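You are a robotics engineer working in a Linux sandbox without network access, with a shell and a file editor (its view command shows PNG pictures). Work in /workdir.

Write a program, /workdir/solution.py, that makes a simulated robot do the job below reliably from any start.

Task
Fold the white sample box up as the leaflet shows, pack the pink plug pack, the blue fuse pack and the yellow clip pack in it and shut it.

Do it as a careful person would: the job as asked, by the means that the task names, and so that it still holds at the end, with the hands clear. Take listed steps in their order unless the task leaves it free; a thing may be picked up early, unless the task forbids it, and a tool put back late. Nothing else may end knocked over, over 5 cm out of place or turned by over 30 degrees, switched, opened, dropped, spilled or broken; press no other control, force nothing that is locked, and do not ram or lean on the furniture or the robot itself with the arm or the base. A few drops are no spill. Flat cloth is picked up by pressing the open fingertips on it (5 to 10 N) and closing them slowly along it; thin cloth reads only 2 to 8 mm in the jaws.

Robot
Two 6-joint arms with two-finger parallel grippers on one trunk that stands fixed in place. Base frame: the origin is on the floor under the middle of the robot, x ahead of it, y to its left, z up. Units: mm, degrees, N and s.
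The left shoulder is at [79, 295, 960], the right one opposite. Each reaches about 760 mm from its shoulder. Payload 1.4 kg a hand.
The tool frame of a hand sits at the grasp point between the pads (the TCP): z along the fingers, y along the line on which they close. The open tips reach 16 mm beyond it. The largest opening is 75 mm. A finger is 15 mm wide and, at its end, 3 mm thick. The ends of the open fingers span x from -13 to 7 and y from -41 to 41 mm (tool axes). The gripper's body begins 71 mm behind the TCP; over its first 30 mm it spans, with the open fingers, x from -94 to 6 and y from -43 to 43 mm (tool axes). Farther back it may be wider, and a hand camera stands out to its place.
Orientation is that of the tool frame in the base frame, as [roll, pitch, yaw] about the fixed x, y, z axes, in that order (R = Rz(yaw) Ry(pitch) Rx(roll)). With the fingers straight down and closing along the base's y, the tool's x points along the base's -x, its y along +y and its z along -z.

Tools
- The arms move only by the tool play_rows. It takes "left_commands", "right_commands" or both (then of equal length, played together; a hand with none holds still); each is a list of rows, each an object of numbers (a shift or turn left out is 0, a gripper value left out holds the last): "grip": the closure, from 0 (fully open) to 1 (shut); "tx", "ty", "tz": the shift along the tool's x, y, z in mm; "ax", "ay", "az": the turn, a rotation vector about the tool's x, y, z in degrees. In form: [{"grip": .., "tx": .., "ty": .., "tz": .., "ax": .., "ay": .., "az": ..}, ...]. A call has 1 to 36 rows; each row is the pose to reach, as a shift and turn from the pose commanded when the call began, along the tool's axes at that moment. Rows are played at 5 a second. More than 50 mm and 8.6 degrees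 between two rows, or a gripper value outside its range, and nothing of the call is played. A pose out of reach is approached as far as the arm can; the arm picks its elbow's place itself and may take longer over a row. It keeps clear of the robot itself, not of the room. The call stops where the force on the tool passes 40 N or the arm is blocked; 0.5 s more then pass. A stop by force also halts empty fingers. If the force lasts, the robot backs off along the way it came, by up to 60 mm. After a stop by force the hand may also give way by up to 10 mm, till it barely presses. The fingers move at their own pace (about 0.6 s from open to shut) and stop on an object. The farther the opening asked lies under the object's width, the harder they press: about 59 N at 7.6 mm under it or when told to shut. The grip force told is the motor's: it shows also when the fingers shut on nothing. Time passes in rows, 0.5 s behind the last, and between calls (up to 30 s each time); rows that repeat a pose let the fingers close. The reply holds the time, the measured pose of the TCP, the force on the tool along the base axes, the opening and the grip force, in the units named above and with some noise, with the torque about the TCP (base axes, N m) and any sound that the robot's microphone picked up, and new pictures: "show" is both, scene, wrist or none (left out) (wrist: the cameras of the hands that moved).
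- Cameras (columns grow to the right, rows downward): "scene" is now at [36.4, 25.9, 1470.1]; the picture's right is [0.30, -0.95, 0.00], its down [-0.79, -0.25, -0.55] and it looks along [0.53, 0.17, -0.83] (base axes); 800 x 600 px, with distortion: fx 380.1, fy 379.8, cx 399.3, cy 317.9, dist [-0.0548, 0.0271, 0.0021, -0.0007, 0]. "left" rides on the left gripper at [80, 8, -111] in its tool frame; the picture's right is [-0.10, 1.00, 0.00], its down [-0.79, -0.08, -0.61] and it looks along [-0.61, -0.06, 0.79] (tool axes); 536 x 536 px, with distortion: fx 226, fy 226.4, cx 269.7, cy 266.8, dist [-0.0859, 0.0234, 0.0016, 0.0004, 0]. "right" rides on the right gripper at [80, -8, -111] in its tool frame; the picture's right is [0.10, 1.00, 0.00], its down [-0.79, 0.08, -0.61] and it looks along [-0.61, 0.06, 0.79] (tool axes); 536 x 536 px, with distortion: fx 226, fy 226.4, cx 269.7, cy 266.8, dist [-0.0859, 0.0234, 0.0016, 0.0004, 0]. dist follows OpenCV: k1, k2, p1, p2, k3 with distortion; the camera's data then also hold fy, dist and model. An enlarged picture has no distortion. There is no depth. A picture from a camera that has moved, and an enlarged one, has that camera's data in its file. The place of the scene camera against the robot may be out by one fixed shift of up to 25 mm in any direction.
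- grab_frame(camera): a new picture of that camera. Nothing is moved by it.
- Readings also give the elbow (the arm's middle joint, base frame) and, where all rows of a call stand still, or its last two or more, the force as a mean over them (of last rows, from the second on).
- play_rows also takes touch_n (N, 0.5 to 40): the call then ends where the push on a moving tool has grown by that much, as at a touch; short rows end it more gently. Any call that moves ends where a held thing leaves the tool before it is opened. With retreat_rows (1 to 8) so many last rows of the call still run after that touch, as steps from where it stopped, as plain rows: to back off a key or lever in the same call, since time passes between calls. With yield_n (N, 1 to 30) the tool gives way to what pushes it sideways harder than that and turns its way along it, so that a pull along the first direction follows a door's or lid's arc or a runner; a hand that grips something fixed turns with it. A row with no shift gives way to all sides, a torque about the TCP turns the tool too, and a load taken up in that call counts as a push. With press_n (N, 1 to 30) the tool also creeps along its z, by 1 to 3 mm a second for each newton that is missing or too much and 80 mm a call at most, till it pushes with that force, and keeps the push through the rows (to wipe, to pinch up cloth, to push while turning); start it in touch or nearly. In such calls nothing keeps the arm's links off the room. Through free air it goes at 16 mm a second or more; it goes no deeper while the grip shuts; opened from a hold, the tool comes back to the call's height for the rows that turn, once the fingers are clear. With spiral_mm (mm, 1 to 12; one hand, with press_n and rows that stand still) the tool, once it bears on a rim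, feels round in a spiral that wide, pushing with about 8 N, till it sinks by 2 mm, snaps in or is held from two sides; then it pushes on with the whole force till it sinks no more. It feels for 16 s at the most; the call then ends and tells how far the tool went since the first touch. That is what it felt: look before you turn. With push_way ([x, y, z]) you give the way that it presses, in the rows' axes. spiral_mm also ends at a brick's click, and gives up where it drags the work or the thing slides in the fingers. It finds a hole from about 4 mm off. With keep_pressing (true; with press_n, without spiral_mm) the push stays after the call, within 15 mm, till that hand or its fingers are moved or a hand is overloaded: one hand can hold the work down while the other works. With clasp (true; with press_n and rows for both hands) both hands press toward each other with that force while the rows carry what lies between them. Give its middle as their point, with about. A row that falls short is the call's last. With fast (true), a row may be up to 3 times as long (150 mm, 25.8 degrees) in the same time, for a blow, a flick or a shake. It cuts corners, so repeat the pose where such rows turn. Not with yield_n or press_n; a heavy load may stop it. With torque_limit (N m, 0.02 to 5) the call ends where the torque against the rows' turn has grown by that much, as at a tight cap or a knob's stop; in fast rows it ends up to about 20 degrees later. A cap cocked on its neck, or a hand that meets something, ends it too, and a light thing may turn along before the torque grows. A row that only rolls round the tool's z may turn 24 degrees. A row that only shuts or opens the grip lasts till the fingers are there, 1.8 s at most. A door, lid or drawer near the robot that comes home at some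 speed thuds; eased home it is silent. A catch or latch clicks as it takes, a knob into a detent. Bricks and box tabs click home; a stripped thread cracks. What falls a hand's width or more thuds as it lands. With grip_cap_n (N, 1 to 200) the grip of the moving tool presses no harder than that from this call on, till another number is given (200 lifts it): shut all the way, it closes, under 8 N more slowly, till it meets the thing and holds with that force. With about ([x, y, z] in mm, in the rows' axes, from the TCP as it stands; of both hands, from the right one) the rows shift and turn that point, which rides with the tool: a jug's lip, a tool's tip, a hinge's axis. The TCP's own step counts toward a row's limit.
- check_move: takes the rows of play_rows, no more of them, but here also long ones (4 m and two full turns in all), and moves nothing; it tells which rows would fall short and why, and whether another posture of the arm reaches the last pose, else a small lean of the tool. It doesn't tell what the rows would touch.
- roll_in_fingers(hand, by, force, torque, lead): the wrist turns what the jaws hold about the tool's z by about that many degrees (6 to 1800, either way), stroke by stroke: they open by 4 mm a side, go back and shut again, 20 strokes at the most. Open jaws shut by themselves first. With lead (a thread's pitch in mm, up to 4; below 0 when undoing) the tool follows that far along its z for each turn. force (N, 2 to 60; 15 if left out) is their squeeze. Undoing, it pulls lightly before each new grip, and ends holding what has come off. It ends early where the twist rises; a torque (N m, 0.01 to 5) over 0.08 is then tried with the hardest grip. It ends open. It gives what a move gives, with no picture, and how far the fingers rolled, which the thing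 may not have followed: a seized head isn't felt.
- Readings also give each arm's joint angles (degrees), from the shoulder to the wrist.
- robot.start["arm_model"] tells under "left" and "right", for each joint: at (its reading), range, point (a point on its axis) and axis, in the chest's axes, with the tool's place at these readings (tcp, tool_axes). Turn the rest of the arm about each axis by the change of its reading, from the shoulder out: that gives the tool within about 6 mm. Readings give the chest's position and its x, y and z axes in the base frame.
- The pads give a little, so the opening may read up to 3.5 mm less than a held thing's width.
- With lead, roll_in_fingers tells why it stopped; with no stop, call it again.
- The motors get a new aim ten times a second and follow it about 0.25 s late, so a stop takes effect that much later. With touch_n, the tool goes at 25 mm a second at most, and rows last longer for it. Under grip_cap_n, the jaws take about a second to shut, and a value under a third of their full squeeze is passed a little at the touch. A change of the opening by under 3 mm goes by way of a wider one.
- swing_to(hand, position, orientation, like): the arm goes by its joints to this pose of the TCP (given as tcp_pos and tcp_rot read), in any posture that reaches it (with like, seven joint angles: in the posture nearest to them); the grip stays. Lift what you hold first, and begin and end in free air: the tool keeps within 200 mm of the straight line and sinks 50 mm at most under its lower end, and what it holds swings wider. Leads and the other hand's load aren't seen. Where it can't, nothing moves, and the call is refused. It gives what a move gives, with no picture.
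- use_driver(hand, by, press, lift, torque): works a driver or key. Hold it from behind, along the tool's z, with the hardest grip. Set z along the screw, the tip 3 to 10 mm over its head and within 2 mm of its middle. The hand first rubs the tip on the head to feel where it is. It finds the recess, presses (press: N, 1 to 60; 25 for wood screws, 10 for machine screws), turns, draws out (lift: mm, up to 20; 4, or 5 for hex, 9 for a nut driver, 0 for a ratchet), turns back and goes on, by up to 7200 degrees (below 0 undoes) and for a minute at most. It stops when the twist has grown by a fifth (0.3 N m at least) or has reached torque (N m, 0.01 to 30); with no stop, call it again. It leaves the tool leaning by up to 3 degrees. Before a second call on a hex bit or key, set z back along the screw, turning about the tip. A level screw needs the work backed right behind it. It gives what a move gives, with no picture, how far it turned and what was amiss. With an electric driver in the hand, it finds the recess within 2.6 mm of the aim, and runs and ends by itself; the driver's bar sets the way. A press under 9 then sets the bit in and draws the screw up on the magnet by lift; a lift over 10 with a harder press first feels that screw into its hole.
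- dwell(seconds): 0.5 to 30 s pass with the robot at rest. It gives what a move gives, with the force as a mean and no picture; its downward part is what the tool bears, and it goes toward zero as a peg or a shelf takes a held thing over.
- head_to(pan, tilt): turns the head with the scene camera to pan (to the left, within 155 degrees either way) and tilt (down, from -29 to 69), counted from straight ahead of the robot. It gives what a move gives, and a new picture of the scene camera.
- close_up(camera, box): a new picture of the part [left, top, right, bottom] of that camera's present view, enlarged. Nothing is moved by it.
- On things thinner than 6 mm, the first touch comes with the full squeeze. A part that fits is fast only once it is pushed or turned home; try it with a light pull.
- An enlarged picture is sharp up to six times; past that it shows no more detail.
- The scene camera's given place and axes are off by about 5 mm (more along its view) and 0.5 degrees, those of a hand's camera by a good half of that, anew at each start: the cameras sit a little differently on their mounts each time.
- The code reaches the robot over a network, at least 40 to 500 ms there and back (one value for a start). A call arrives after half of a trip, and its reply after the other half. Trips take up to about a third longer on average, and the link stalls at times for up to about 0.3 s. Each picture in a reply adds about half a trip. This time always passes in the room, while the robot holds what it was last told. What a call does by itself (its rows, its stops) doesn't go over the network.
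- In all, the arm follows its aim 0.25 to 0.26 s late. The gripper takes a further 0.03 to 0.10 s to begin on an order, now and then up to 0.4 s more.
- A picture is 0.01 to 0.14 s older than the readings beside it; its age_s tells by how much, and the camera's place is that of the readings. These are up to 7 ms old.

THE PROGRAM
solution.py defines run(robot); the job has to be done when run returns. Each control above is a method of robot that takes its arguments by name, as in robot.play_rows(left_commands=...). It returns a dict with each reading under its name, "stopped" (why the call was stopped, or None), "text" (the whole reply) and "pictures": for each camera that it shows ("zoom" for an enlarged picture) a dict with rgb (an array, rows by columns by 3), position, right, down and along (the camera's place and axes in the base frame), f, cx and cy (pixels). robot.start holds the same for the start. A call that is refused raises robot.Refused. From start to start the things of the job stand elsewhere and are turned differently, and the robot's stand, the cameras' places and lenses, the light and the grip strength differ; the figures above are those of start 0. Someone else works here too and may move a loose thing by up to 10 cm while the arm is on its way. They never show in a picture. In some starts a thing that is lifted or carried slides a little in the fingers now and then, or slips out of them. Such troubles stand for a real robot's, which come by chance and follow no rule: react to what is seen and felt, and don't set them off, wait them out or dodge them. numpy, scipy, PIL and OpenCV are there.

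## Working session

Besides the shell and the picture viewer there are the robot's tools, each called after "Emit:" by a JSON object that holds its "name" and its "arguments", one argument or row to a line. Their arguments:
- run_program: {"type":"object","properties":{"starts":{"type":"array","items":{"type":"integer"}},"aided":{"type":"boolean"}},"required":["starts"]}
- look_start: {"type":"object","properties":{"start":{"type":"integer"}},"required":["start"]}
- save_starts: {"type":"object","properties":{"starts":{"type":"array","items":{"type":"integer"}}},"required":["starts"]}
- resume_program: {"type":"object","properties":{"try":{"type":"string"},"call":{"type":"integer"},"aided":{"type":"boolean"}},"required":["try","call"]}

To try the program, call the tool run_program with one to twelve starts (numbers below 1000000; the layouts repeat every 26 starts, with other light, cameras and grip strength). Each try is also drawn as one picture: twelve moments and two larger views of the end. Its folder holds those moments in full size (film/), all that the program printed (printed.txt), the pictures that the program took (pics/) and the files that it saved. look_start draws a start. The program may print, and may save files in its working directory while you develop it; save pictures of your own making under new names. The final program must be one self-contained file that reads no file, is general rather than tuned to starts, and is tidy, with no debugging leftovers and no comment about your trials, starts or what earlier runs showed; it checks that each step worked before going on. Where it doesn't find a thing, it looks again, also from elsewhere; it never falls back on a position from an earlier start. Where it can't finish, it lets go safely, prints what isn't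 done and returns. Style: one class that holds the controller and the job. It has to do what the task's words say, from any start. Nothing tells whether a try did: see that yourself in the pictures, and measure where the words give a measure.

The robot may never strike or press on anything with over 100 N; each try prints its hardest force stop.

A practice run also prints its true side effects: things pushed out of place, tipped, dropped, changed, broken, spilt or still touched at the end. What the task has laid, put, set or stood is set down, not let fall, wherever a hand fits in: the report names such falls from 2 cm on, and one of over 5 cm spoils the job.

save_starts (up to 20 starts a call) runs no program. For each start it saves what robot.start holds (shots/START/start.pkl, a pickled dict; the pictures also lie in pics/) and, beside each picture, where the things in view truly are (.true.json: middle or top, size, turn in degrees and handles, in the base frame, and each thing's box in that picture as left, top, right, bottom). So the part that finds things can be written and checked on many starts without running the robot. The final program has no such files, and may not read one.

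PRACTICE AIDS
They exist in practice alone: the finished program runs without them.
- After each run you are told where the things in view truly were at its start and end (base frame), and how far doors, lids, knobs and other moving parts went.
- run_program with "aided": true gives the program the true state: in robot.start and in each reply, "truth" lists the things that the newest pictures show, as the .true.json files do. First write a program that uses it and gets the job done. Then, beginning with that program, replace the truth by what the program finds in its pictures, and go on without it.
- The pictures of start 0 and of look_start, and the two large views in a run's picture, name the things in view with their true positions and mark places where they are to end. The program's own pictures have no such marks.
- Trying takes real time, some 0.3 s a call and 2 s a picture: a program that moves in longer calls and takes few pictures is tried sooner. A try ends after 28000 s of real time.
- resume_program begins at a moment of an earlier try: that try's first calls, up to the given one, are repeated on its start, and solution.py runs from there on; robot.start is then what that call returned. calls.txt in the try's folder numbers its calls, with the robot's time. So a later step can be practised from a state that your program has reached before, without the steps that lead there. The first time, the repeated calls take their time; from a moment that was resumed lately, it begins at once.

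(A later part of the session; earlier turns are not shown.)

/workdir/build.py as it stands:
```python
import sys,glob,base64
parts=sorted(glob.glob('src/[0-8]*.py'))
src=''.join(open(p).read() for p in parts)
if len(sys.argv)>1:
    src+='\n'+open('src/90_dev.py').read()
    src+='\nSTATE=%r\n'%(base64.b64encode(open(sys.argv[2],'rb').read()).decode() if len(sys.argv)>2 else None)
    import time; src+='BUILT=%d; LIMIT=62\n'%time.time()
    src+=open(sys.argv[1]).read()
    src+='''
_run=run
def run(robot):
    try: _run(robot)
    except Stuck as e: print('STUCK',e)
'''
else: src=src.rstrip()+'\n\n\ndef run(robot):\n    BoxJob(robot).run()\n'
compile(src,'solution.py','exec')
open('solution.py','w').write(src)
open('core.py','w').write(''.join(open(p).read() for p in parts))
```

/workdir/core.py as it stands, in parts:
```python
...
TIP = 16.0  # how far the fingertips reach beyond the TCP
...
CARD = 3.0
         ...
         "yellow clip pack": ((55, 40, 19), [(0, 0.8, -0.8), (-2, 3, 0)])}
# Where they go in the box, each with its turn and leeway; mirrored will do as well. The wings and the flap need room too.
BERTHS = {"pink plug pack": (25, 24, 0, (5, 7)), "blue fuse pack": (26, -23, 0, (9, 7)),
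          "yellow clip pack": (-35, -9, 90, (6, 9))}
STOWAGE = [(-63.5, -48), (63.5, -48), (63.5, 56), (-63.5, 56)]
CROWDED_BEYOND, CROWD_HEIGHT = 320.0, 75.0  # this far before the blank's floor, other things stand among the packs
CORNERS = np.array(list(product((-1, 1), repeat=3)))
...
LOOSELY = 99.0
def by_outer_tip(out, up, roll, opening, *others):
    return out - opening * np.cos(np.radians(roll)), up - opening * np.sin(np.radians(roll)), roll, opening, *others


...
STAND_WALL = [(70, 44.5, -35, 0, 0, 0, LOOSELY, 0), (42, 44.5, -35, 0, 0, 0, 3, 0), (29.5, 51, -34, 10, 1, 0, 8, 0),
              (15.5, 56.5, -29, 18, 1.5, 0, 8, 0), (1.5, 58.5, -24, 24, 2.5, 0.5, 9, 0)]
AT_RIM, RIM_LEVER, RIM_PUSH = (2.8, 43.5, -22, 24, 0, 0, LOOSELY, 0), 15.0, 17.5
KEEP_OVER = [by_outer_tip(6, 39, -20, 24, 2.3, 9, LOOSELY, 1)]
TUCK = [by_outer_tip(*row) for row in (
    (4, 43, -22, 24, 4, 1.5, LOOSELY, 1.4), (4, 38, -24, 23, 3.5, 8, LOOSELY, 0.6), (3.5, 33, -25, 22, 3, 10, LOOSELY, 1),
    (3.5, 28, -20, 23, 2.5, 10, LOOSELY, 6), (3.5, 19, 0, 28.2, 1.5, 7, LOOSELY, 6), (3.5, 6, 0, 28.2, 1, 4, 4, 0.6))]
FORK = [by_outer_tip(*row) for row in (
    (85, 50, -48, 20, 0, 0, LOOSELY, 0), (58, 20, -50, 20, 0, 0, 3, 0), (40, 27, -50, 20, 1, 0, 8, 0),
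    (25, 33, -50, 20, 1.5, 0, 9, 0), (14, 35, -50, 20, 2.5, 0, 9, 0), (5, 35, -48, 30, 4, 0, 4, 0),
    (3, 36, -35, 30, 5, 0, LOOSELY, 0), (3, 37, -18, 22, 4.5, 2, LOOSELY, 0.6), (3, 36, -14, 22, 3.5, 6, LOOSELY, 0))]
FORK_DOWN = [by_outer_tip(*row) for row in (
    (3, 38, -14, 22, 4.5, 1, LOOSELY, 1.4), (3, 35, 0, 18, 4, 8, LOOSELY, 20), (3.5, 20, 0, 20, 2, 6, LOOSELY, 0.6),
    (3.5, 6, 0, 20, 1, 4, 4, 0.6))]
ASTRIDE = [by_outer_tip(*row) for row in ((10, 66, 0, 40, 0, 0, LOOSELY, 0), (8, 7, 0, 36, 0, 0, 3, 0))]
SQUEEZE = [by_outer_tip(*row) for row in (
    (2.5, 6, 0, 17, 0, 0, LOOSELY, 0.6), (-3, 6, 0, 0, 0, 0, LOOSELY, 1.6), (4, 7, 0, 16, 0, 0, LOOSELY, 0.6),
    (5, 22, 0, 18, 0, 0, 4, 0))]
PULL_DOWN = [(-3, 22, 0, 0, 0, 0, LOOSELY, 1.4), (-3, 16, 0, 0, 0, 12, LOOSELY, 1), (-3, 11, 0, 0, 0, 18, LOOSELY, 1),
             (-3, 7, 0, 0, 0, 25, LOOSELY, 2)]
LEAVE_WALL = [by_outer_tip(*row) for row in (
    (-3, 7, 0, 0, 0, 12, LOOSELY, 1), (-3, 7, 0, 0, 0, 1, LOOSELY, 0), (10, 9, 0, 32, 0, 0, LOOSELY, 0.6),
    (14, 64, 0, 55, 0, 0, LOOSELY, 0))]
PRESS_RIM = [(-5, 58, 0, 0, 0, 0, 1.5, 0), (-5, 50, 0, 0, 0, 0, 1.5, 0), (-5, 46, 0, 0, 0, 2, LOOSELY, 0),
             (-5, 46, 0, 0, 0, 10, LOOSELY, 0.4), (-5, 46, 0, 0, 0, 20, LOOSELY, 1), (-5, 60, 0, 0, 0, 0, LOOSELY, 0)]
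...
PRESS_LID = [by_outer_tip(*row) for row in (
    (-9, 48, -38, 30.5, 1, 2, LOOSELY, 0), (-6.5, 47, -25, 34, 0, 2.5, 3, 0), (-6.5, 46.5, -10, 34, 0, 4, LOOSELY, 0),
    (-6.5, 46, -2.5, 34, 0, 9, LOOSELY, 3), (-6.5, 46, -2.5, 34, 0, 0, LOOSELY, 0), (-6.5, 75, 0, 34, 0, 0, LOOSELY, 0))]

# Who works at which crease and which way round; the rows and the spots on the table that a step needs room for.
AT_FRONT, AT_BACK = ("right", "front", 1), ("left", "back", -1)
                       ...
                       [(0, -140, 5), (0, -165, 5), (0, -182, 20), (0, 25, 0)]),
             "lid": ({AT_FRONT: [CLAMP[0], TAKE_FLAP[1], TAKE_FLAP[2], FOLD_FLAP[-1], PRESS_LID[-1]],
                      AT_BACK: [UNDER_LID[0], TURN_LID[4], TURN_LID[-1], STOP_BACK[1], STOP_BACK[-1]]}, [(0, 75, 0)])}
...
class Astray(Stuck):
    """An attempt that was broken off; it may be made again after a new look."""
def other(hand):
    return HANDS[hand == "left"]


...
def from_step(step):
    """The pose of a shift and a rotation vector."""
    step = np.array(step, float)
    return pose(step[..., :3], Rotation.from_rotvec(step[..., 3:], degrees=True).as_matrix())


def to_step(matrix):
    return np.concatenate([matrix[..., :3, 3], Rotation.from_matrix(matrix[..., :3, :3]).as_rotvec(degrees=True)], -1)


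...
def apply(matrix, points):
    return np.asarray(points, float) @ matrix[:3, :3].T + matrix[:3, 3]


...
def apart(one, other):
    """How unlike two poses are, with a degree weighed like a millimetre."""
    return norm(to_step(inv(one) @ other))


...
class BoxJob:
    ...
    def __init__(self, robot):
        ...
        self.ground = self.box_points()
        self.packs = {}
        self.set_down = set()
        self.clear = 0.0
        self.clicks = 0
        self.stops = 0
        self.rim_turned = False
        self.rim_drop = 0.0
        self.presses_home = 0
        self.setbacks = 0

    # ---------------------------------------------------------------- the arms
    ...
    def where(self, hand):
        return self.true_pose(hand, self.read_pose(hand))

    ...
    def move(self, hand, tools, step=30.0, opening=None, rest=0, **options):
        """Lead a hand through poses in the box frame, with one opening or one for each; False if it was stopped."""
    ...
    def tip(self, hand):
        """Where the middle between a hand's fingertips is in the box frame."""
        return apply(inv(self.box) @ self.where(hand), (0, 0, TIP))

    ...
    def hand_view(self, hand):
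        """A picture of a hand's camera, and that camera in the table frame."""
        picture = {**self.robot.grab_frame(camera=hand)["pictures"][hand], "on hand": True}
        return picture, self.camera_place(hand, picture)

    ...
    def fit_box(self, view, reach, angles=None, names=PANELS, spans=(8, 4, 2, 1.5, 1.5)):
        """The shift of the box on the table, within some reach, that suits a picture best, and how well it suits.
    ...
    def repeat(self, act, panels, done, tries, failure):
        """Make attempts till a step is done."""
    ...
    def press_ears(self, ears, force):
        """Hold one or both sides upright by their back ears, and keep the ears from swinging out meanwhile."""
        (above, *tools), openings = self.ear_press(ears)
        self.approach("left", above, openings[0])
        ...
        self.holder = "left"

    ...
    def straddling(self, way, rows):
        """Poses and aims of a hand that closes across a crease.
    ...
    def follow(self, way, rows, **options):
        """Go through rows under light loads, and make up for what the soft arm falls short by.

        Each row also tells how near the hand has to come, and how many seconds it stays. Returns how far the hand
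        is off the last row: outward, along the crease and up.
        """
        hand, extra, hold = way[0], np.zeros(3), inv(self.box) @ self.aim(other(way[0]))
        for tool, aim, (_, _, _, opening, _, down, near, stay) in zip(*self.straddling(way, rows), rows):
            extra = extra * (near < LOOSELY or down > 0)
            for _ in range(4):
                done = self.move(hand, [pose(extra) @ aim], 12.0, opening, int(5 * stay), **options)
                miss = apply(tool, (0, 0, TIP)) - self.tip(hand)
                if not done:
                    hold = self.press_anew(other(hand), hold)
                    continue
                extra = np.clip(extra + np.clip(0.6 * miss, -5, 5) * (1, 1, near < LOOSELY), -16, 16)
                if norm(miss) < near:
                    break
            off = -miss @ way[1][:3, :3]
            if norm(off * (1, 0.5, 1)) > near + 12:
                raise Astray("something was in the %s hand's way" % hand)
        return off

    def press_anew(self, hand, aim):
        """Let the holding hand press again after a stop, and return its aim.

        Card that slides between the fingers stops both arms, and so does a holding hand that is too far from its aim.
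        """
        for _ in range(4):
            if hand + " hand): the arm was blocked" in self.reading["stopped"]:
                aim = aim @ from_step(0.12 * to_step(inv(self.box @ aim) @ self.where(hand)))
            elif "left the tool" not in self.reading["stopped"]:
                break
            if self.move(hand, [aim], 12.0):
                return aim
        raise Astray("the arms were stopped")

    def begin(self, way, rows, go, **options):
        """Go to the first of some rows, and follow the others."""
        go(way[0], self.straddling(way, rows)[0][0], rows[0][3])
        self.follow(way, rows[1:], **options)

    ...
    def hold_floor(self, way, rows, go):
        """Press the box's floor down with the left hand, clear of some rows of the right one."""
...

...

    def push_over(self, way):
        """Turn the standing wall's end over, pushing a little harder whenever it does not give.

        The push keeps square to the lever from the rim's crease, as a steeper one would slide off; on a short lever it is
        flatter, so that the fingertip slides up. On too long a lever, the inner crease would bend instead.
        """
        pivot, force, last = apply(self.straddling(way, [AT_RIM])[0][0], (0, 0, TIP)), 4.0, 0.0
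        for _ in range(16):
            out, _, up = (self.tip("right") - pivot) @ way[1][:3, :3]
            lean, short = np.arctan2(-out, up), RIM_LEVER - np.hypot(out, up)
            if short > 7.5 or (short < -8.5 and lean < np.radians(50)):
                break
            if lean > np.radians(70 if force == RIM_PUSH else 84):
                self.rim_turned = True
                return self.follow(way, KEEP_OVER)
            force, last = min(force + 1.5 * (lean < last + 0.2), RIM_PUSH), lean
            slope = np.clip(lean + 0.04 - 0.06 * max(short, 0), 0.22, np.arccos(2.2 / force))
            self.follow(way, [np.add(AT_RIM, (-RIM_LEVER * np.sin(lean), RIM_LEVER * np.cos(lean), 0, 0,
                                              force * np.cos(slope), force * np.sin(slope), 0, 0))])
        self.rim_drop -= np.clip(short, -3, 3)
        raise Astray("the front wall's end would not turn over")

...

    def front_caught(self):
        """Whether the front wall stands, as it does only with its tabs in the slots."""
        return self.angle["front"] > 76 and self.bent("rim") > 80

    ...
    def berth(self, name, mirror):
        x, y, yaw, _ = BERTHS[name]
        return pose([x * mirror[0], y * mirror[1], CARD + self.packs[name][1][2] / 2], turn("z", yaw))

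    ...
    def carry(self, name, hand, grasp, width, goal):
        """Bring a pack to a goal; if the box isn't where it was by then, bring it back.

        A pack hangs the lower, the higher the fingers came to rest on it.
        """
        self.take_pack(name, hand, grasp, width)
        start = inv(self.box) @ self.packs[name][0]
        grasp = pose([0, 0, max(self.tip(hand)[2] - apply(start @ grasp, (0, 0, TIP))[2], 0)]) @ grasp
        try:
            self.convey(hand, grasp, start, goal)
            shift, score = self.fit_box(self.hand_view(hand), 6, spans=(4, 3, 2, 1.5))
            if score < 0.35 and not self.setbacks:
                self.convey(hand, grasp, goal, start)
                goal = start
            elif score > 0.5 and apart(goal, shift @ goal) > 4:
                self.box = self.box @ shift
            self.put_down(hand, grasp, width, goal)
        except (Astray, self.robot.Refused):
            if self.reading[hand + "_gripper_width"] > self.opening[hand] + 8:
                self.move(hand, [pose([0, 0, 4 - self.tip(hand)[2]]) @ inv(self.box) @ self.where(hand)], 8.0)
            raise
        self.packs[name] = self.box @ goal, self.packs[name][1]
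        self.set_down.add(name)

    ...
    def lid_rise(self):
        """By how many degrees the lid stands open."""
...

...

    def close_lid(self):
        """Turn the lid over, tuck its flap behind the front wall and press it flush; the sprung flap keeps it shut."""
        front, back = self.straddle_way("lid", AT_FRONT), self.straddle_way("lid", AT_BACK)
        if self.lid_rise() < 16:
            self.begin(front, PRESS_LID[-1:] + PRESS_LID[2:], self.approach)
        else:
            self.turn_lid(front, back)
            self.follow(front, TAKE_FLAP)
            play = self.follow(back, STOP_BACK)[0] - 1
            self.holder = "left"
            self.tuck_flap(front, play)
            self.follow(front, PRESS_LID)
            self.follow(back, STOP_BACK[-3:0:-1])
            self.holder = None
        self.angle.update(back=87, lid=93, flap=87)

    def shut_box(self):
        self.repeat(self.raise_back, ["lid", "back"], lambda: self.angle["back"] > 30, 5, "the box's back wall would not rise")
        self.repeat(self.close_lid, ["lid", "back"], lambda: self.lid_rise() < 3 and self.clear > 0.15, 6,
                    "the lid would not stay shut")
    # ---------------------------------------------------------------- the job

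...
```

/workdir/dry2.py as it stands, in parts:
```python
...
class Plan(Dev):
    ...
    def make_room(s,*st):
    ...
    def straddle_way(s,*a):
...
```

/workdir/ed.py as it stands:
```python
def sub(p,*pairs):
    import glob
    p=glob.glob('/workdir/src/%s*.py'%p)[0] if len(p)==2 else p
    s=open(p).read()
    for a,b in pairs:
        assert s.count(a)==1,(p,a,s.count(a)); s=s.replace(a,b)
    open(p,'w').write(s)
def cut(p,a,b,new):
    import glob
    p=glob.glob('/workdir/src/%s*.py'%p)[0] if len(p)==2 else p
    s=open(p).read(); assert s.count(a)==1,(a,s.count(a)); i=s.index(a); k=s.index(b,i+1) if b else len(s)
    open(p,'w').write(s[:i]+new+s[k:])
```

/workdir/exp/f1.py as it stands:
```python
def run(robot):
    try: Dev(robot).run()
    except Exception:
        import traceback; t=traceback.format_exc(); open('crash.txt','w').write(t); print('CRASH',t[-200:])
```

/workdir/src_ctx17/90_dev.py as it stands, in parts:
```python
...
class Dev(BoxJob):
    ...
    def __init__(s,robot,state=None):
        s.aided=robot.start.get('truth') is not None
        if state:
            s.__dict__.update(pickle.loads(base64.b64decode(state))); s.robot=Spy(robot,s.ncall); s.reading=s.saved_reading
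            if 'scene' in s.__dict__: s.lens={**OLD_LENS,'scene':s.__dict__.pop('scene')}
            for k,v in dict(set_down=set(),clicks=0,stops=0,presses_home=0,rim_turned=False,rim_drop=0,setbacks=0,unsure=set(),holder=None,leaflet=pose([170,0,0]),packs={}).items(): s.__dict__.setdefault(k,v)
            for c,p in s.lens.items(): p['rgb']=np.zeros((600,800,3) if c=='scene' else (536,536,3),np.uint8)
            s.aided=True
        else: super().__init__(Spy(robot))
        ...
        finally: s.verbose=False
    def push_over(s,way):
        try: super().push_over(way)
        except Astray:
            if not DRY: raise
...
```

```bash
cd /workdir; cp -r src src_ctx18; cat > /tmp/e.py <<'E'
from ed import *
sub('00',
('''# Where they go in the box, each with its turn and leeway; mirrored will do as well. The wings and the flap need room too.
BERTHS = {"pink plug pack": (25, 24, 0, (5, 7)), "blue fuse pack": (26, -23, 0, (9, 7)),
          "yellow clip pack": (-35, -9, 90, (6, 9))}
STOWAGE = [(-63.5, -48), (63.5, -48), (63.5, 56), (-63.5, 56)]
''','''# The part of the floor that the lid's wings and flap leave free, and where the packs go from its middle, each with its
# turn and leeway; mirrored will do as well.
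STOWAGE, STOWAGE_MIDDLE = [(-63.5, -43), (63.5, -43), (63.5, 56), (-63.5, 56)], 3.5
BERTHS = {"pink plug pack": (25, 21.5, 0, (5, 7)), "blue fuse pack": (26, -25.5, 0, (9, 8)),
          "yellow clip pack": (-35, -11.5, 90, (6, 9))}
'''),
('''    (-6.5, 46, -2.5, 34, 0, 9, LOOSELY, 3), (-6.5, 46, -2.5, 34, 0, 0, LOOSELY, 0), (-6.5, 75, 0, 34, 0, 0, LOOSELY, 0))]
''','''    (-6.5, 46, -2.5, 34, 0, 9, LOOSELY, 3))]
LEAVE_LID = [by_outer_tip(*row) for row in ((-6.5, 46, -2.5, 34, 0, 0, LOOSELY, 0), (-6.5, 75, 0, 34, 0, 0, LOOSELY, 0))]
'''),
('FOLD_FLAP[-1], PRESS_LID[-1]]','FOLD_FLAP[-1], LEAVE_LID[-1]]'),
('''        self.presses_home = 0
''','''        self.presses_home = 0
        self.lid_flush = False
'''))
sub('70',
('''            self.begin(front, PRESS_LID[-1:] + PRESS_LID[2:], self.approach)
''','''            self.begin(front, [LEAVE_LID[-1], PRESS_LID[2]], self.approach)
            self.press_lid(front, PRESS_LID[3:])
'''),
('''            self.follow(front, PRESS_LID)
''','''            self.press_lid(front, PRESS_LID)
'''),
('''    def close_lid(self):
''','''    def press_lid(self, front, rows):
        """Press the lid down, and feel whether it comes flush with the front wall."""
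        self.lid_flush = self.follow(front, rows)[2] < 1.8
        self.follow(front, LEAVE_LID)

    def close_lid(self):
'''),
('''    def shut_box(self):
''','''    def lid_shut(self):
        """Whether the lid was felt to come flush, and is clearly seen to have stayed down."""
        return self.lid_flush and self.lid_rise() < 3 and self.clear > 0.15

    def shut_box(self):
'''),
('''        self.repeat(self.close_lid, ["lid", "back"], lambda: self.lid_rise() < 3 and self.clear > 0.15, 6,
                    "the lid would not stay shut")
''','''        self.repeat(self.close_lid, ["lid", "back"], self.lid_shut, 6, "the lid would not stay shut")
'''))
sub('60',
('y * mirror[1], CARD','STOWAGE_MIDDLE + y * mirror[1], CARD'),
('''            shift, score = self.fit_box(self.hand_view(hand), 6, spans=(4, 3, 2, 1.5))
            if score < 0.35 and not self.setbacks:
''','''            if not self.setbacks and self.fit_box(self.hand_view(hand), 6, spans=(4, 3, 2, 1.5))[1] < 0.35:
'''),
('''            elif score > 0.5 and apart(goal, shift @ goal) > 4:
                self.box = self.box @ shift
''',''))
sub('50',
('''                    hold = self.press_anew(other(hand), hold)
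''','''                    aim = self.eased(hand, aim)
                    hold = self.press_anew(other(hand), hold)
'''))
cut('50','    def press_anew','    def begin(','''    def eased(self, hand, aim):
        """A hand's aim after a stop: somewhat nearer if the arm was so far from it that it counted as blocked."""
        blocked = hand + " hand): the arm was blocked" in self.reading["stopped"]
        return aim @ from_step(0.15 * blocked * to_step(inv(self.box @ aim) @ self.where(hand)))

    def press_anew(self, hand, aim):
        """Let the holding hand press again after a stop, and return its aim.

        Card that slides between the fingers stops both arms, and so does a hand that is too far from its aim.
        """
        for _ in range(4):
            if not any(why in self.reading["stopped"] for why in ("left the tool", "was blocked")):
                break
            aim = self.eased(hand, aim)
            if self.move(hand, [aim], 12.0):
                return aim
        raise Astray("the arms were stopped")

''')
cut('50','    def push_over','    def front_caught','''    def push_over(self, way, stand):
        """Turn the standing wall's end over, pushing a little harder whenever it does not give.

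        The push keeps nearly square to the lever from the rim's crease. A fingertip that slides down is set anew, by the
        last rows that stood the wall up, and then pushes flatter. On too long a lever, the inner crease would bend instead.
        """
        pivot, force, last, flatter = apply(self.straddling(way, [AT_RIM])[0][0], (0, 0, TIP)), 4.0, 0.0, 0.12
        for _ in range(20):
            out, _, up = (self.tip("right") - pivot) @ way[1][:3, :3]
            lean, short = np.arctan2(-out, up), RIM_LEVER - np.hypot(out, up)
            if short > 3.5 and lean < np.radians(62) and flatter < 0.35:
                stand, flatter = [(row[0], row[1] + 1.5, *row[2:]) for row in stand[-2:]], flatter + 0.1
                self.follow(way, stand)
                continue
            if short > 6.5 or (short < -8.5 and lean < np.radians(50)):
                break
            if lean > np.radians(70 if force == RIM_PUSH else 82):
                self.rim_turned = True
                return
            force, last = min(force + 1.5 * (lean < last + 0.2), RIM_PUSH), lean
            slope = np.clip(lean + 0.04 - flatter * np.cos(lean) - 0.06 * max(short, 0), 0.22, np.arccos(2.2 / force))
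            self.follow(way, [np.add(AT_RIM, (-RIM_LEVER * np.sin(lean), RIM_LEVER * np.cos(lean), 0, 0,
                                              force * np.cos(slope), force * np.sin(slope), 0, 0))])
        self.rim_drop -= np.clip(short, -3, 3)
        raise Astray("the front wall's end would not turn over")

    def roll_over(self, way):
        """Stand the front wall up and turn its end over the ears; returns the rows that take the end down into the box.

        The ears of sagging sides stand too high for the rim, so the left hand first keeps the sides upright. Upright
        sides pinch the inner wall, so it then goes over to the floor.
        """
        bent = self.bent("rim")
        down = FORK_DOWN if bent > 44 else TUCK
        self.press_ears(["far back ear", "near back ear"], 16)
        if bent > (22 if self.rim_turned else 52):
            self.begin(way, FORK, self.travel, grip_cap_n=40)
        else:
            drop = self.rim_drop + np.interp(bent, (18, 28), (0, 3))
            stand, down = [(out, up - drop, *rest) for out, up, *rest in STAND_WALL], TUCK
            self.begin(way, stand, self.travel, grip_cap_n=40)
            self.push_over(way, stand)
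        if down is TUCK:
            self.follow(way, KEEP_OVER)
        self.angle.update({"near side": 88, "far side": 88, "near front ear": 90, "far front ear": 90}, front=90, rim=90)
        self.hold_floor(way, down, self.travel)
        return down

    def roll_front(self):
        """Roll the front wall's end over the ears and down into the box, till its tabs click into their slots."""
        self.make_room("front")
        way, caught, clicks = self.straddle_way("front", AT_FRONT), self.front_caught(), self.clicks
        try:
            if caught:
                self.hold_floor(way, ASTRIDE, self.approach)
                self.begin(way, ASTRIDE, self.travel, grip_cap_n=40)
            else:
                self.follow(way, self.roll_over(way))
            self.follow(way, SQUEEZE)
            self.follow(way, PULL_DOWN, grip_cap_n=13)
            self.follow(way, LEAVE_WALL, grip_cap_n=40)
        except Astray:
            self.move("right", [inv(self.box) @ self.where("right")], opening=CLEAR_OF_WALL, rest=4, grip_cap_n=40)
            raise
        if caught or self.clicks > clicks:
            self.follow(way, PRESS_RIM)
        self.presses_home += caught

''')
sub('00',('''LEAVE_WALL = [''','''CLEAR_OF_WALL = 55.0  # an opening in which the half rolled wall cannot jam
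LEAVE_WALL = ['''),('(14, 64, 0, 55, 0, 0, LOOSELY, 0))]','(14, 64, 0, CLEAR_OF_WALL, 0, 0, LOOSELY, 0))]'))
sub('90',('''    def push_over(s,way):
        try: super().push_over(way)''','''    def push_over(s,*a):
        try: super().push_over(*a)'''))
E
PYTHONPATH=$PYTHONPATH:. python3 /tmp/e.py; grep -n "def bent" -A6 src/*.py; grep -n "PRESS_LID" src/*.py | cut -c1-160;  python3 build.py exp/f1.py; (OMP_NUM_THREADS=1 OPENBLAS_NUM_THREADS=1 timeout 500 python3 dry2.py 0 9 2>&1 | tail -20)
```

```text
src/40_fold.py:109:    def bent(self, panel):
src/40_fold.py-110-        """How far a panel is bent; the narrow rim counts with both its creases."""
src/40_fold.py-111-        return self.angle[panel] * (1 + (panel == "rim"))
src/40_fold.py-112-
src/40_fold.py-113-    def bend(self, panel, goal, seconds, enough, *later):
src/40_fold.py-114-        """Bend a panel toward one angle, for some seconds, till it springs back no farther than to another.
src/40_fold.py-115-
src/00_head.py:169:PRESS_LID = [by_outer_tip(*row) for row in (
src/70_lid.py:62:            self.begin(front, [LEAVE_LID[-1], PRESS_LID[2]], self.approach)
src/70_lid.py:63:            self.press_lid(front, PRESS_LID[3:])
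src/70_lid.py:70:            self.press_lid(front, PRESS_LID)
0: NS43 (NS top22 l0) FS-11 SLIDE[-36, -105, 0] >20 FS20 FBE27 NBE27 FFE27 NFE27 rim27 front12 tilt8 front12 tilt8 NW27 FW27 flap27 lid-9 SLIDE[0, -15, 6] >11 lid11 p5l lid11 b-3l lid11 y2l lid11 tilt32 tilt-24 || end [422. 114. -18.] edge+56 32s sim901 in shut_box /     self.repeat(self.close_lid, ["lid", "back"], self.lid_shut, 6, "the lid would not stay shut") /     ~~~~~~~~~~~^^^^^^^^^^^^^^^^^^^^^^^^^^^^^^^^^^^^^^^^^^^^^^^^^^^^^^^^^^^^^^^^^^^^^^^^^^^^^^^^^^ /   File "/workdir/solution.py", line 1094, in repeat /     if done(): /        ~~~~^^ /
9: NS54 FS18 FBE43 NBE54 FFE-71 SLIDE[-72, -30, 0] SLIDE[0, 15, -6] >7 NFE21 rim11 front14 tilt24 front14 tilt24 NW-37 SLIDE[0, 0, -12] >24 NW24 FW36 flap36 lid16 p1l lid16 b-4r lid16 y-0r lid16 tilt32 tilt-8 || end [479. 107.   8.] edge+69 36s sim914 in shut_box /     self.repeat(self.close_lid, ["lid", "back"], self.lid_shut, 6, "the lid would not stay shut") /     ~~~~~~~~~~~^^^^^^^^^^^^^^^^^^^^^^^^^^^^^^^^^^^^^^^^^^^^^^^^^^^^^^^^^^^^^^^^^^^^^^^^^^^^^^^^^^ /   File "/workdir/solution.py", line 1094, in repeat /     if done(): /        ~~~~^^ /
```

```bash
cd /workdir; cat > /tmp/e.py <<'E'
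from ed import *
sub('50',('down = FORK_DOWN if bent > 44 else TUCK','down = FORK_DOWN if bent > 86 else TUCK'),('if bent > (22 if self.rim_turned else 52):','if self.rim_turned or bent > 52:'))
sub('90',('presses_home=0,','presses_home=0,lid_flush=False,'))
E
PYTHONPATH=$PYTHONPATH:. python3 /tmp/e.py; python3 build.py exp/f1.py; export OMP_NUM_THREADS=1 OPENBLAS_NUM_THREADS=1; (timeout 500 python3 dry2.py 0 9 21 22 2>&1 | tail -20) & (timeout 500 python3 dry2.py 23 24 3 13 2>&1 | tail -20); wait
```

```text
    result = (True, func(*args, **kwds))
                    ~~~~^^^^^^^^^^^^^^^
  File "/workdir/dry2.py", line 47, in one
    st,im=first_state(k); STATE=base64.b64encode(st).decode(); os.makedirs(f'/tmp/dry/{k}',exist_ok=True); os.chdir(f'/tmp/dry/{k}'); os.system('rm -f *')
          ~~~~~~~~~~~^^^
  File "/workdir/dry2.py", line 7, in first_state
    d=[d for d in sorted(glob.glob(f'/workdir/runs/07[23]_start{s}'))][-1]; g=open(d+'/looks.pkl','rb'); o=None
      ~~~~~~~~~~~~~~~~~~~~~~~~~~~~~~~~~~~~~~~~~~~~~~~~~~~~~~~~~~~~~~~~^^^^
IndexError: list index out of range
"""

The above exception was the direct cause of the following exception:

Traceback (most recent call last):
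  File "/workdir/dry2.py", line 59, in <module>
    for r in p.imap(one,[int(a) for a in sys.argv[1:]] or range(13)): print(r,flush=True)
             ~~~~~~^^^^^^^^^^^^^^^^^^^^^^^^^^^^^^^^^^^^^^^^^^^^^^^^^
IndexError: list index out of range
    result = (True, func(*args, **kwds))
                    ~~~~^^^^^^^^^^^^^^^
  File "/workdir/dry2.py", line 47, in one
    st,im=first_state(k); STATE=base64.b64encode(st).decode(); os.makedirs(f'/tmp/dry/{k}',exist_ok=True); os.chdir(f'/tmp/dry/{k}'); os.system('rm -f *')
          ~~~~~~~~~~~^^^
  File "/workdir/dry2.py", line 7, in first_state
    d=[d for d in sorted(glob.glob(f'/workdir/runs/07[23]_start{s}'))][-1]; g=open(d+'/looks.pkl','rb'); o=None
      ~~~~~~~~~~~~~~~~~~~~~~~~~~~~~~~~~~~~~~~~~~~~~~~~~~~~~~~~~~~~~~~~^^^^
IndexError: list index out of range
"""

The above exception was the direct cause of the following exception:

Traceback (most recent call last):
  File "/workdir/dry2.py", line 59, in <module>
    for r in p.imap(one,[int(a) for a in sys.argv[1:]] or range(13)): print(r,flush=True)
             ~~~~~~^^^^^^^^^^^^^^^^^^^^^^^^^^^^^^^^^^^^^^^^^^^^^^^^^
IndexError: list index out of range
```

```bash
cd /workdir; export OMP_NUM_THREADS=1 OPENBLAS_NUM_THREADS=1; timeout 560 python3 dry2.py 0 9 3 5 2>&1 | tail -20
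```

```text
0: NS43 (NS top22 l0) FS-11 SLIDE[-36, -105, 0] >20 FS20 FBE27 NBE27 FFE27 NFE27 rim27 front12 tilt8 front12 tilt8 NW27 FW27 flap27 lid-9 SLIDE[0, -15, 6] >11 lid11 p5l lid11 b-3l lid11 y2l lid11 tilt32 tilt-24 tilt32 tilt-24 || end [422. 114. -18.] edge+56 30s sim998 
9: NS54 FS18 FBE43 NBE54 FFE-71 SLIDE[-72, -30, 0] SLIDE[0, 15, -6] >7 NFE21 rim11 front14 tilt24 front14 tilt24 NW-37 SLIDE[0, 0, -12] >24 NW24 FW36 flap36 lid16 p1l lid16 b-4r lid16 y-0r lid16 tilt32 tilt-8 tilt32 tilt-8 || end [479. 107.   8.] edge+69 36s sim1021 
3: NS73 FS48 FBE56 NBE65 FFE-12 SLIDE[-24, 15, 0] >12 NFE43 rim27 front23 tilt28 front23 tilt28 NW13 FW45 flap45 lid21 p-2r lid21 b4l lid21 y-0r lid21 tilt32 tilt-8 tilt32 tilt-8 || end [459. 115.  20.] edge+94 27s sim981 
5: NS63 FS63 FBE56 NBE44 FFE14 NFE38 rim56 front9 tilt32 front9 tilt32 NW63 FW63 flap63 lid-7 SLIDE[-12, -15, 0] >11 lid11 p7l lid11 b-4r lid11 y4l lid11 tilt32 tilt-8 tilt32 tilt-8 || end [399. 160.  12.] edge+93 26s sim970 
```

```bash
cd /workdir; cat build.py; python3 build.py && cp solution.py final_082.py; python3 build.py exp/f1.py; grep -n "^LIMIT\|^BUILT" solution.py; awk 'length>130' final_082.py | head
```

```text
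import sys,glob,base64
parts=sorted(glob.glob('src/[0-8]*.py'))
src=''.join(open(p).read() for p in parts)
if len(sys.argv)>1:
    src+='\n'+open('src/90_dev.py').read()
    src+='\nSTATE=%r\n'%(base64.b64encode(open(sys.argv[2],'rb').read()).decode() if len(sys.argv)>2 else None)
    import time; src+='BUILT=%d; LIMIT=62\n'%time.time()
    src+=open(sys.argv[1]).read()
    src+='''
_run=run
def run(robot):
    try: _run(robot)
    except Stuck as e: print('STUCK',e)
'''
else: src=src.rstrip()+'\n\n\ndef run(robot):\n    BoxJob(robot).run()\n'
compile(src,'solution.py','exec')
open('solution.py','w').write(src)
open('core.py','w').write(''.join(open(p).read() for p in parts))
2183:BUILT=1798101871; LIMIT=62
```

Emit:
{"name": "run_program", "arguments": {
  "starts": [73,74,75,76,67,217,211,213,219,210,209,212],
  "aided": false
}}

```text
start 73: the program ran to its end; ended at 1493 s after 574 calls; force stops 0; side effects: none; picture: runs/082_start73/film.png
truly, at the start (base frame, mm): white sample box middle [494.0, 3.0, 751.0], turned 27.0 degrees; pink plug pack middle [407.0, -154.0, 759.0], turned -62.0 degrees; white sample box inside top [493.0, 5.0, 753.0], turned 27.0 degrees; blue fuse pack middle [544.0, -240.0, 759.0], turned -15.0 degrees; yellow clip pack middle [592.0, -160.0, 759.0], turned -90.0 degrees; blue trial plug middle [455.0, -315.0, 794.0], turned -90.0 degrees; white sample box left back ear middle [374.0, 35.0, 751.0], turned to 0.0 degrees (shut 90.0, open 0.0); red trial plug middle [455.0, -380.0, 794.0], turned -90.0 degrees; white sample box left lid wing middle [345.0, 112.0, 751.0], turned to 0.0 degrees (shut 90.0, open 0.0); white sample box left side middle [411.0, -39.0, 751.0], turned to 0.0 degrees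 (shut 90.0, open 0.0); white sample box left front ear middle [450.0, -115.0, 751.0], turned to -0.0 degrees (shut 90.0, open 0.0); white sample box lid middle [420.0, 147.0, 751.0], turned to -0.0 degrees (shut 90.0, open 0.0); white sample box back wall middle [456.0, 77.0, 751.0], turned to -0.0 degrees (shut 90.0, open 0.0); white twin adaptor middle [557.0, -350.0, 786.0], turned -90.0 degrees; white sample box lid flap middle [387.0, 212.0, 751.0], turned to 0.0 degrees (shut 90.0, open 0.0); white sample box inner wall middle [554.0, -115.0, 751.0], turned to 0.0 degrees (shut 90.0, open 0.0)
truly, at the end (base frame, mm): white sample box middle [497.0, -13.0, 751.0], turned 29.0 degrees; white sample box inside top [496.0, -12.0, 753.0], turned 29.0 degrees; red trial plug middle [455.0, -380.0, 794.0], turned -90.0 degrees; orange pilot light middle [440.0, -540.0, 789.0], turned -90.0 degrees; blue trial plug middle [455.0, -315.0, 794.0], turned -90.0 degrees; pin fit test work board middle [510.0, -540.0, 765.0], turned -90.0 degrees; white twin adaptor middle [557.0, -350.0, 786.0], turned -90.0 degrees; pin fit tester middle [558.0, -540.0, 780.0], turned -90.0 degrees
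truly, parts that move: white sample box left back ear turns from 90 (shut) to 0 (open) degrees: 0 at the start, 0 to 151.7 on the way, 89.7 at the end; white sample box left lid wing turns from 90 (shut) to 0 (open) degrees: 0 at the start, 0 to 159.1 on the way, 93.5 at the end; white sample box left side turns from 90 (shut) to 0 (open) degrees: 0 at the start, -0.1 to 129.1 on the way, 89.7 at the end; white sample box left front ear turns from 90 (shut) to 0 (open) degrees: -0 at the start, -0 to 148.8 on the way, 89.5 at the end; white sample box lid turns from 90 (shut) to 0 (open) degrees: -0 at the start, -0.3 to 95.6 on the way, 95.6 at the end; white sample box back wall turns from 90 (shut) to 0 (open) degrees: -0 at the start, -0.3 to 90.6 on the way, 87.3 at the end; white sample box lid flap turns from 90 (shut) to 0 (open) degrees: 0 at the start, 0 to 118.5 on the way, 83.7 at the end; white sample box inner wall turns from 90 (shut) to 0 (open) degrees: 0 at the start, 0 to 105.1 on the way, 91.8 at the end
Broke an attempt off: the right hand was stopped
Broke an attempt off: the right hand was stopped
The box is folded, packed and shut.

start 74: the program ran to its end; ended at 1776 s after 627 calls; force stops 0; side effects: none; picture: runs/082_start74/film.png
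truly, at the start (base frame, mm): white sample box middle [436.0, 115.0, 751.0], turned -18.0 degrees; pink plug pack middle [379.0, -175.0, 759.0], turned 0.0 degrees; white sample box inside top [436.0, 117.0, 753.0], turned -18.0 degrees; blue fuse pack middle [468.0, -100.0, 759.0], turned -107.0 degrees; yellow clip pack middle [540.0, -102.0, 759.0], turned -92.0 degrees; white sample box left side middle [347.0, 144.0, 751.0], turned to -0.0 degrees (shut 90.0, open 0.0); white sample box left front ear middle [321.0, 62.0, 751.0], turned to -0.0 degrees (shut 90.0, open 0.0); white sample box left back ear middle [373.0, 222.0, 751.0], turned to 0.0 degrees (shut 90.0, open 0.0); white sample box front wall middle [410.0, 36.0, 751.0], turned to -0.0 degrees (shut 90.0, open 0.0); white sample box wall top middle [403.0, 12.0, 751.0], turned to -0.0 degrees (shut 90.0, open 0.0); white sample box inner wall middle [395.0, -11.0, 751.0], turned to 0.0 degrees (shut 90.0, open 0.0); white sample box back wall middle [461.0, 194.0, 751.0], turned to -0.0 degrees (shut 90.0, open 0.0); blue trial plug middle [405.0, -265.0, 794.0], turned -90.0 degrees; white sample box left lid wing middle [407.0, 297.0, 751.0], turned to 0.0 degrees (shut 90.0, open 0.0); white sample box right side middle [524.0, 87.0, 751.0], turned to -0.0 degrees (shut 90.0, open 0.0); white sample box right front ear middle [498.0, 5.0, 751.0], turned to -0.0 degrees (shut 90.0, open 0.0)
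truly, at the end (base frame, mm): white sample box middle [400.0, 123.0, 751.0], turned -18.0 degrees; pink plug pack middle [419.0, 96.0, 762.0], turned 165.0 degrees; white sample box inside top [400.0, 124.0, 753.0], turned -18.0 degrees; blue fuse pack middle [435.0, 141.0, 762.0], turned -17.0 degrees; orange pilot light middle [390.0, -490.0, 789.0], turned -90.0 degrees; red trial plug middle [405.0, -330.0, 794.0], turned -90.0 degrees; blue trial plug middle [405.0, -265.0, 794.0], turned -90.0 degrees; white sample box left back ear middle [373.0, 193.0, 773.0], turned to 89.3 degrees (shut 90.0, open 0.0); white sample box back wall middle [419.0, 182.0, 773.0], turned to 87.1 degrees (shut 90.0, open 0.0); pin fit test work board middle [460.0, -490.0, 765.0], turned -90.0 degrees; white sample box left lid wing middle [339.0, 147.0, 779.0], turned to 96.9 degrees (shut 90.0, open 0.0); white sample box left side middle [332.0, 145.0, 773.0], turned to 89.1 degrees (shut 90.0, open 0.0); white sample box lid middle [402.0, 130.0, 795.0], turned to 92.7 degrees (shut 90.0, open 0.0); pin fit tester middle [508.0, -490.0, 780.0], turned -90.0 degrees; white sample box right back ear middle [463.0, 164.0, 773.0], turned to 89.3 degrees (shut 90.0, open 0.0); white twin adaptor middle [507.0, -300.0, 786.0], turned -90.0 degrees
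truly, parts that move: white sample box left side turns from 90 (shut) to 0 (open) degrees: -0 at the start, -0 to 134.1 on the way, 89.1 at the end; white sample box left front ear turns from 90 (shut) to 0 (open) degrees: -0 at the start, -0.1 to 141.6 on the way, 89.5 at the end; white sample box left back ear turns from 90 (shut) to 0 (open) degrees: 0 at the start, -0.1 to 156.5 on the way, 89.3 at the end; white sample box front wall turns from 90 (shut) to 0 (open) degrees: -0 at the start, -0.1 to 90.7 on the way, 89.3 at the end; white sample box wall top turns from 90 (shut) to 0 (open) degrees: -0 at the start, -0 to 97.9 on the way, 83.5 at the end; white sample box inner wall turns from 90 (shut) to 0 (open) degrees: 0 at the start, 0 to 108.1 on the way, 95.5 at the end; white sample box back wall turns from 90 (shut) to 0 (open) degrees: -0 at the start, -0.2 to 90.7 on the way, 87.1 at the end; white sample box left lid wing turns from 90 (shut) to 0 (open) degrees: 0 at the start, 0 to 164.2 on the way, 96.9 at the end
Broke an attempt off: something was in the right hand's way
Broke an attempt off: the pink plug pack was missed
The box is folded, packed and shut.

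start 75: the program ran to its end; ended at 1383 s after 549 calls; force stops 0; side effects: none; picture: runs/082_start75/film.png
truly, at the start (base frame, mm): white sample box middle [426.0, 180.0, 751.0], turned -2.0 degrees; pink plug pack middle [416.0, -124.0, 759.0], turned -14.0 degrees; white sample box inside top [426.0, 182.0, 753.0], turned -2.0 degrees; blue fuse pack middle [362.0, -31.0, 759.0], turned 107.0 degrees; yellow clip pack middle [501.0, -32.0, 759.0], turned -112.0 degrees; white sample box left back ear middle [336.0, 267.0, 751.0], turned to 0.0 degrees (shut 90.0, open 0.0); white sample box left side middle [333.0, 184.0, 751.0], turned to -0.0 degrees (shut 90.0, open 0.0); white sample box back wall middle [429.0, 264.0, 751.0], turned to -0.0 degrees (shut 90.0, open 0.0); blue trial plug middle [405.0, -215.0, 794.0], turned -90.0 degrees; white sample box left lid wing middle [350.0, 348.0, 751.0], turned to 0.0 degrees (shut 90.0, open 0.0); white sample box lid middle [433.0, 342.0, 751.0], turned to -0.0 degrees (shut 90.0, open 0.0); white sample box left front ear middle [329.0, 99.0, 751.0], turned to -0.0 degrees (shut 90.0, open 0.0); white sample box front wall middle [422.0, 97.0, 751.0], turned to -0.0 degrees (shut 90.0, open 0.0); white sample box right back ear middle [522.0, 259.0, 751.0], turned to 0.0 degrees (shut 90.0, open 0.0); white sample box inner wall middle [420.0, 48.0, 751.0], turned to 0.0 degrees (shut 90.0, open 0.0); white sample box right side middle [519.0, 176.0, 751.0], turned to -0.0 degrees (shut 90.0, open 0.0)
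truly, at the end (base frame, mm): white sample box middle [414.0, 160.0, 751.0], turned 2.0 degrees; pink plug pack middle [438.0, 184.0, 762.0], turned 2.0 degrees; white sample box inside top [414.0, 162.0, 753.0], turned 2.0 degrees; blue fuse pack middle [441.0, 136.0, 762.0], turned -178.0 degrees; yellow clip pack middle [376.0, 146.0, 762.0], turned -89.0 degrees; orange pilot light middle [390.0, -440.0, 789.0], turned -90.0 degrees; white sample box left back ear middle [365.0, 217.0, 773.0], turned to 89.3 degrees (shut 90.0, open 0.0); white sample box back wall middle [412.0, 223.0, 773.0], turned to 87.0 degrees (shut 90.0, open 0.0); red trial plug middle [405.0, -280.0, 794.0], turned -90.0 degrees; white sample box right back ear middle [459.0, 220.0, 773.0], turned to 89.3 degrees (shut 90.0, open 0.0); white sample box lid middle [414.0, 167.0, 796.0], turned to 91.8 degrees (shut 90.0, open 0.0); white sample box left lid wing middle [348.0, 162.0, 780.0], turned to 95.2 degrees (shut 90.0, open 0.0); pin fit test work board middle [460.0, -440.0, 765.0], turned -90.0 degrees; white sample box left side middle [342.0, 157.0, 773.0], turned to 89.0 degrees (shut 90.0, open 0.0); blue trial plug middle [405.0, -215.0, 794.0], turned -90.0 degrees; pin fit tester middle [508.0, -440.0, 780.0], turned -90.0 degrees
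truly, parts that move: white sample box left back ear turns from 90 (shut) to 0 (open) degrees: 0 at the start, 0 to 156 on the way, 89.3 at the end; white sample box left side turns from 90 (shut) to 0 (open) degrees: -0 at the start, -0 to 131.8 on the way, 89 at the end; white sample box back wall turns from 90 (shut) to 0 (open) degrees: -0 at the start, -0.2 to 90.6 on the way, 87 at the end; white sample box left lid wing turns from 90 (shut) to 0 (open) degrees: 0 at the start, 0 to 160.8 on the way, 95.2 at the end; white sample box lid turns from 90 (shut) to 0 (open) degrees: -0 at the start, -0.1 to 91.9 on the way, 91.8 at the end; white sample box left front ear turns from 90 (shut) to 0 (open) degrees: -0 at the start, -0 to 145.7 on the way, 89.5 at the end; white sample box front wall turns from 90 (shut) to 0 (open) degrees: -0 at the start, -0.1 to 90.7 on the way, 89.3 at the end; white sample box right back ear turns from 90 (shut) to 0 (open) degrees: 0 at the start, -2.5 to 158 on the way, 89.3 at the end
The box is folded, packed and shut.

start 76: the program ran to its end; ended at 1535 s after 484 calls; force stops 0; side effects: none; picture: runs/082_start76/film.png
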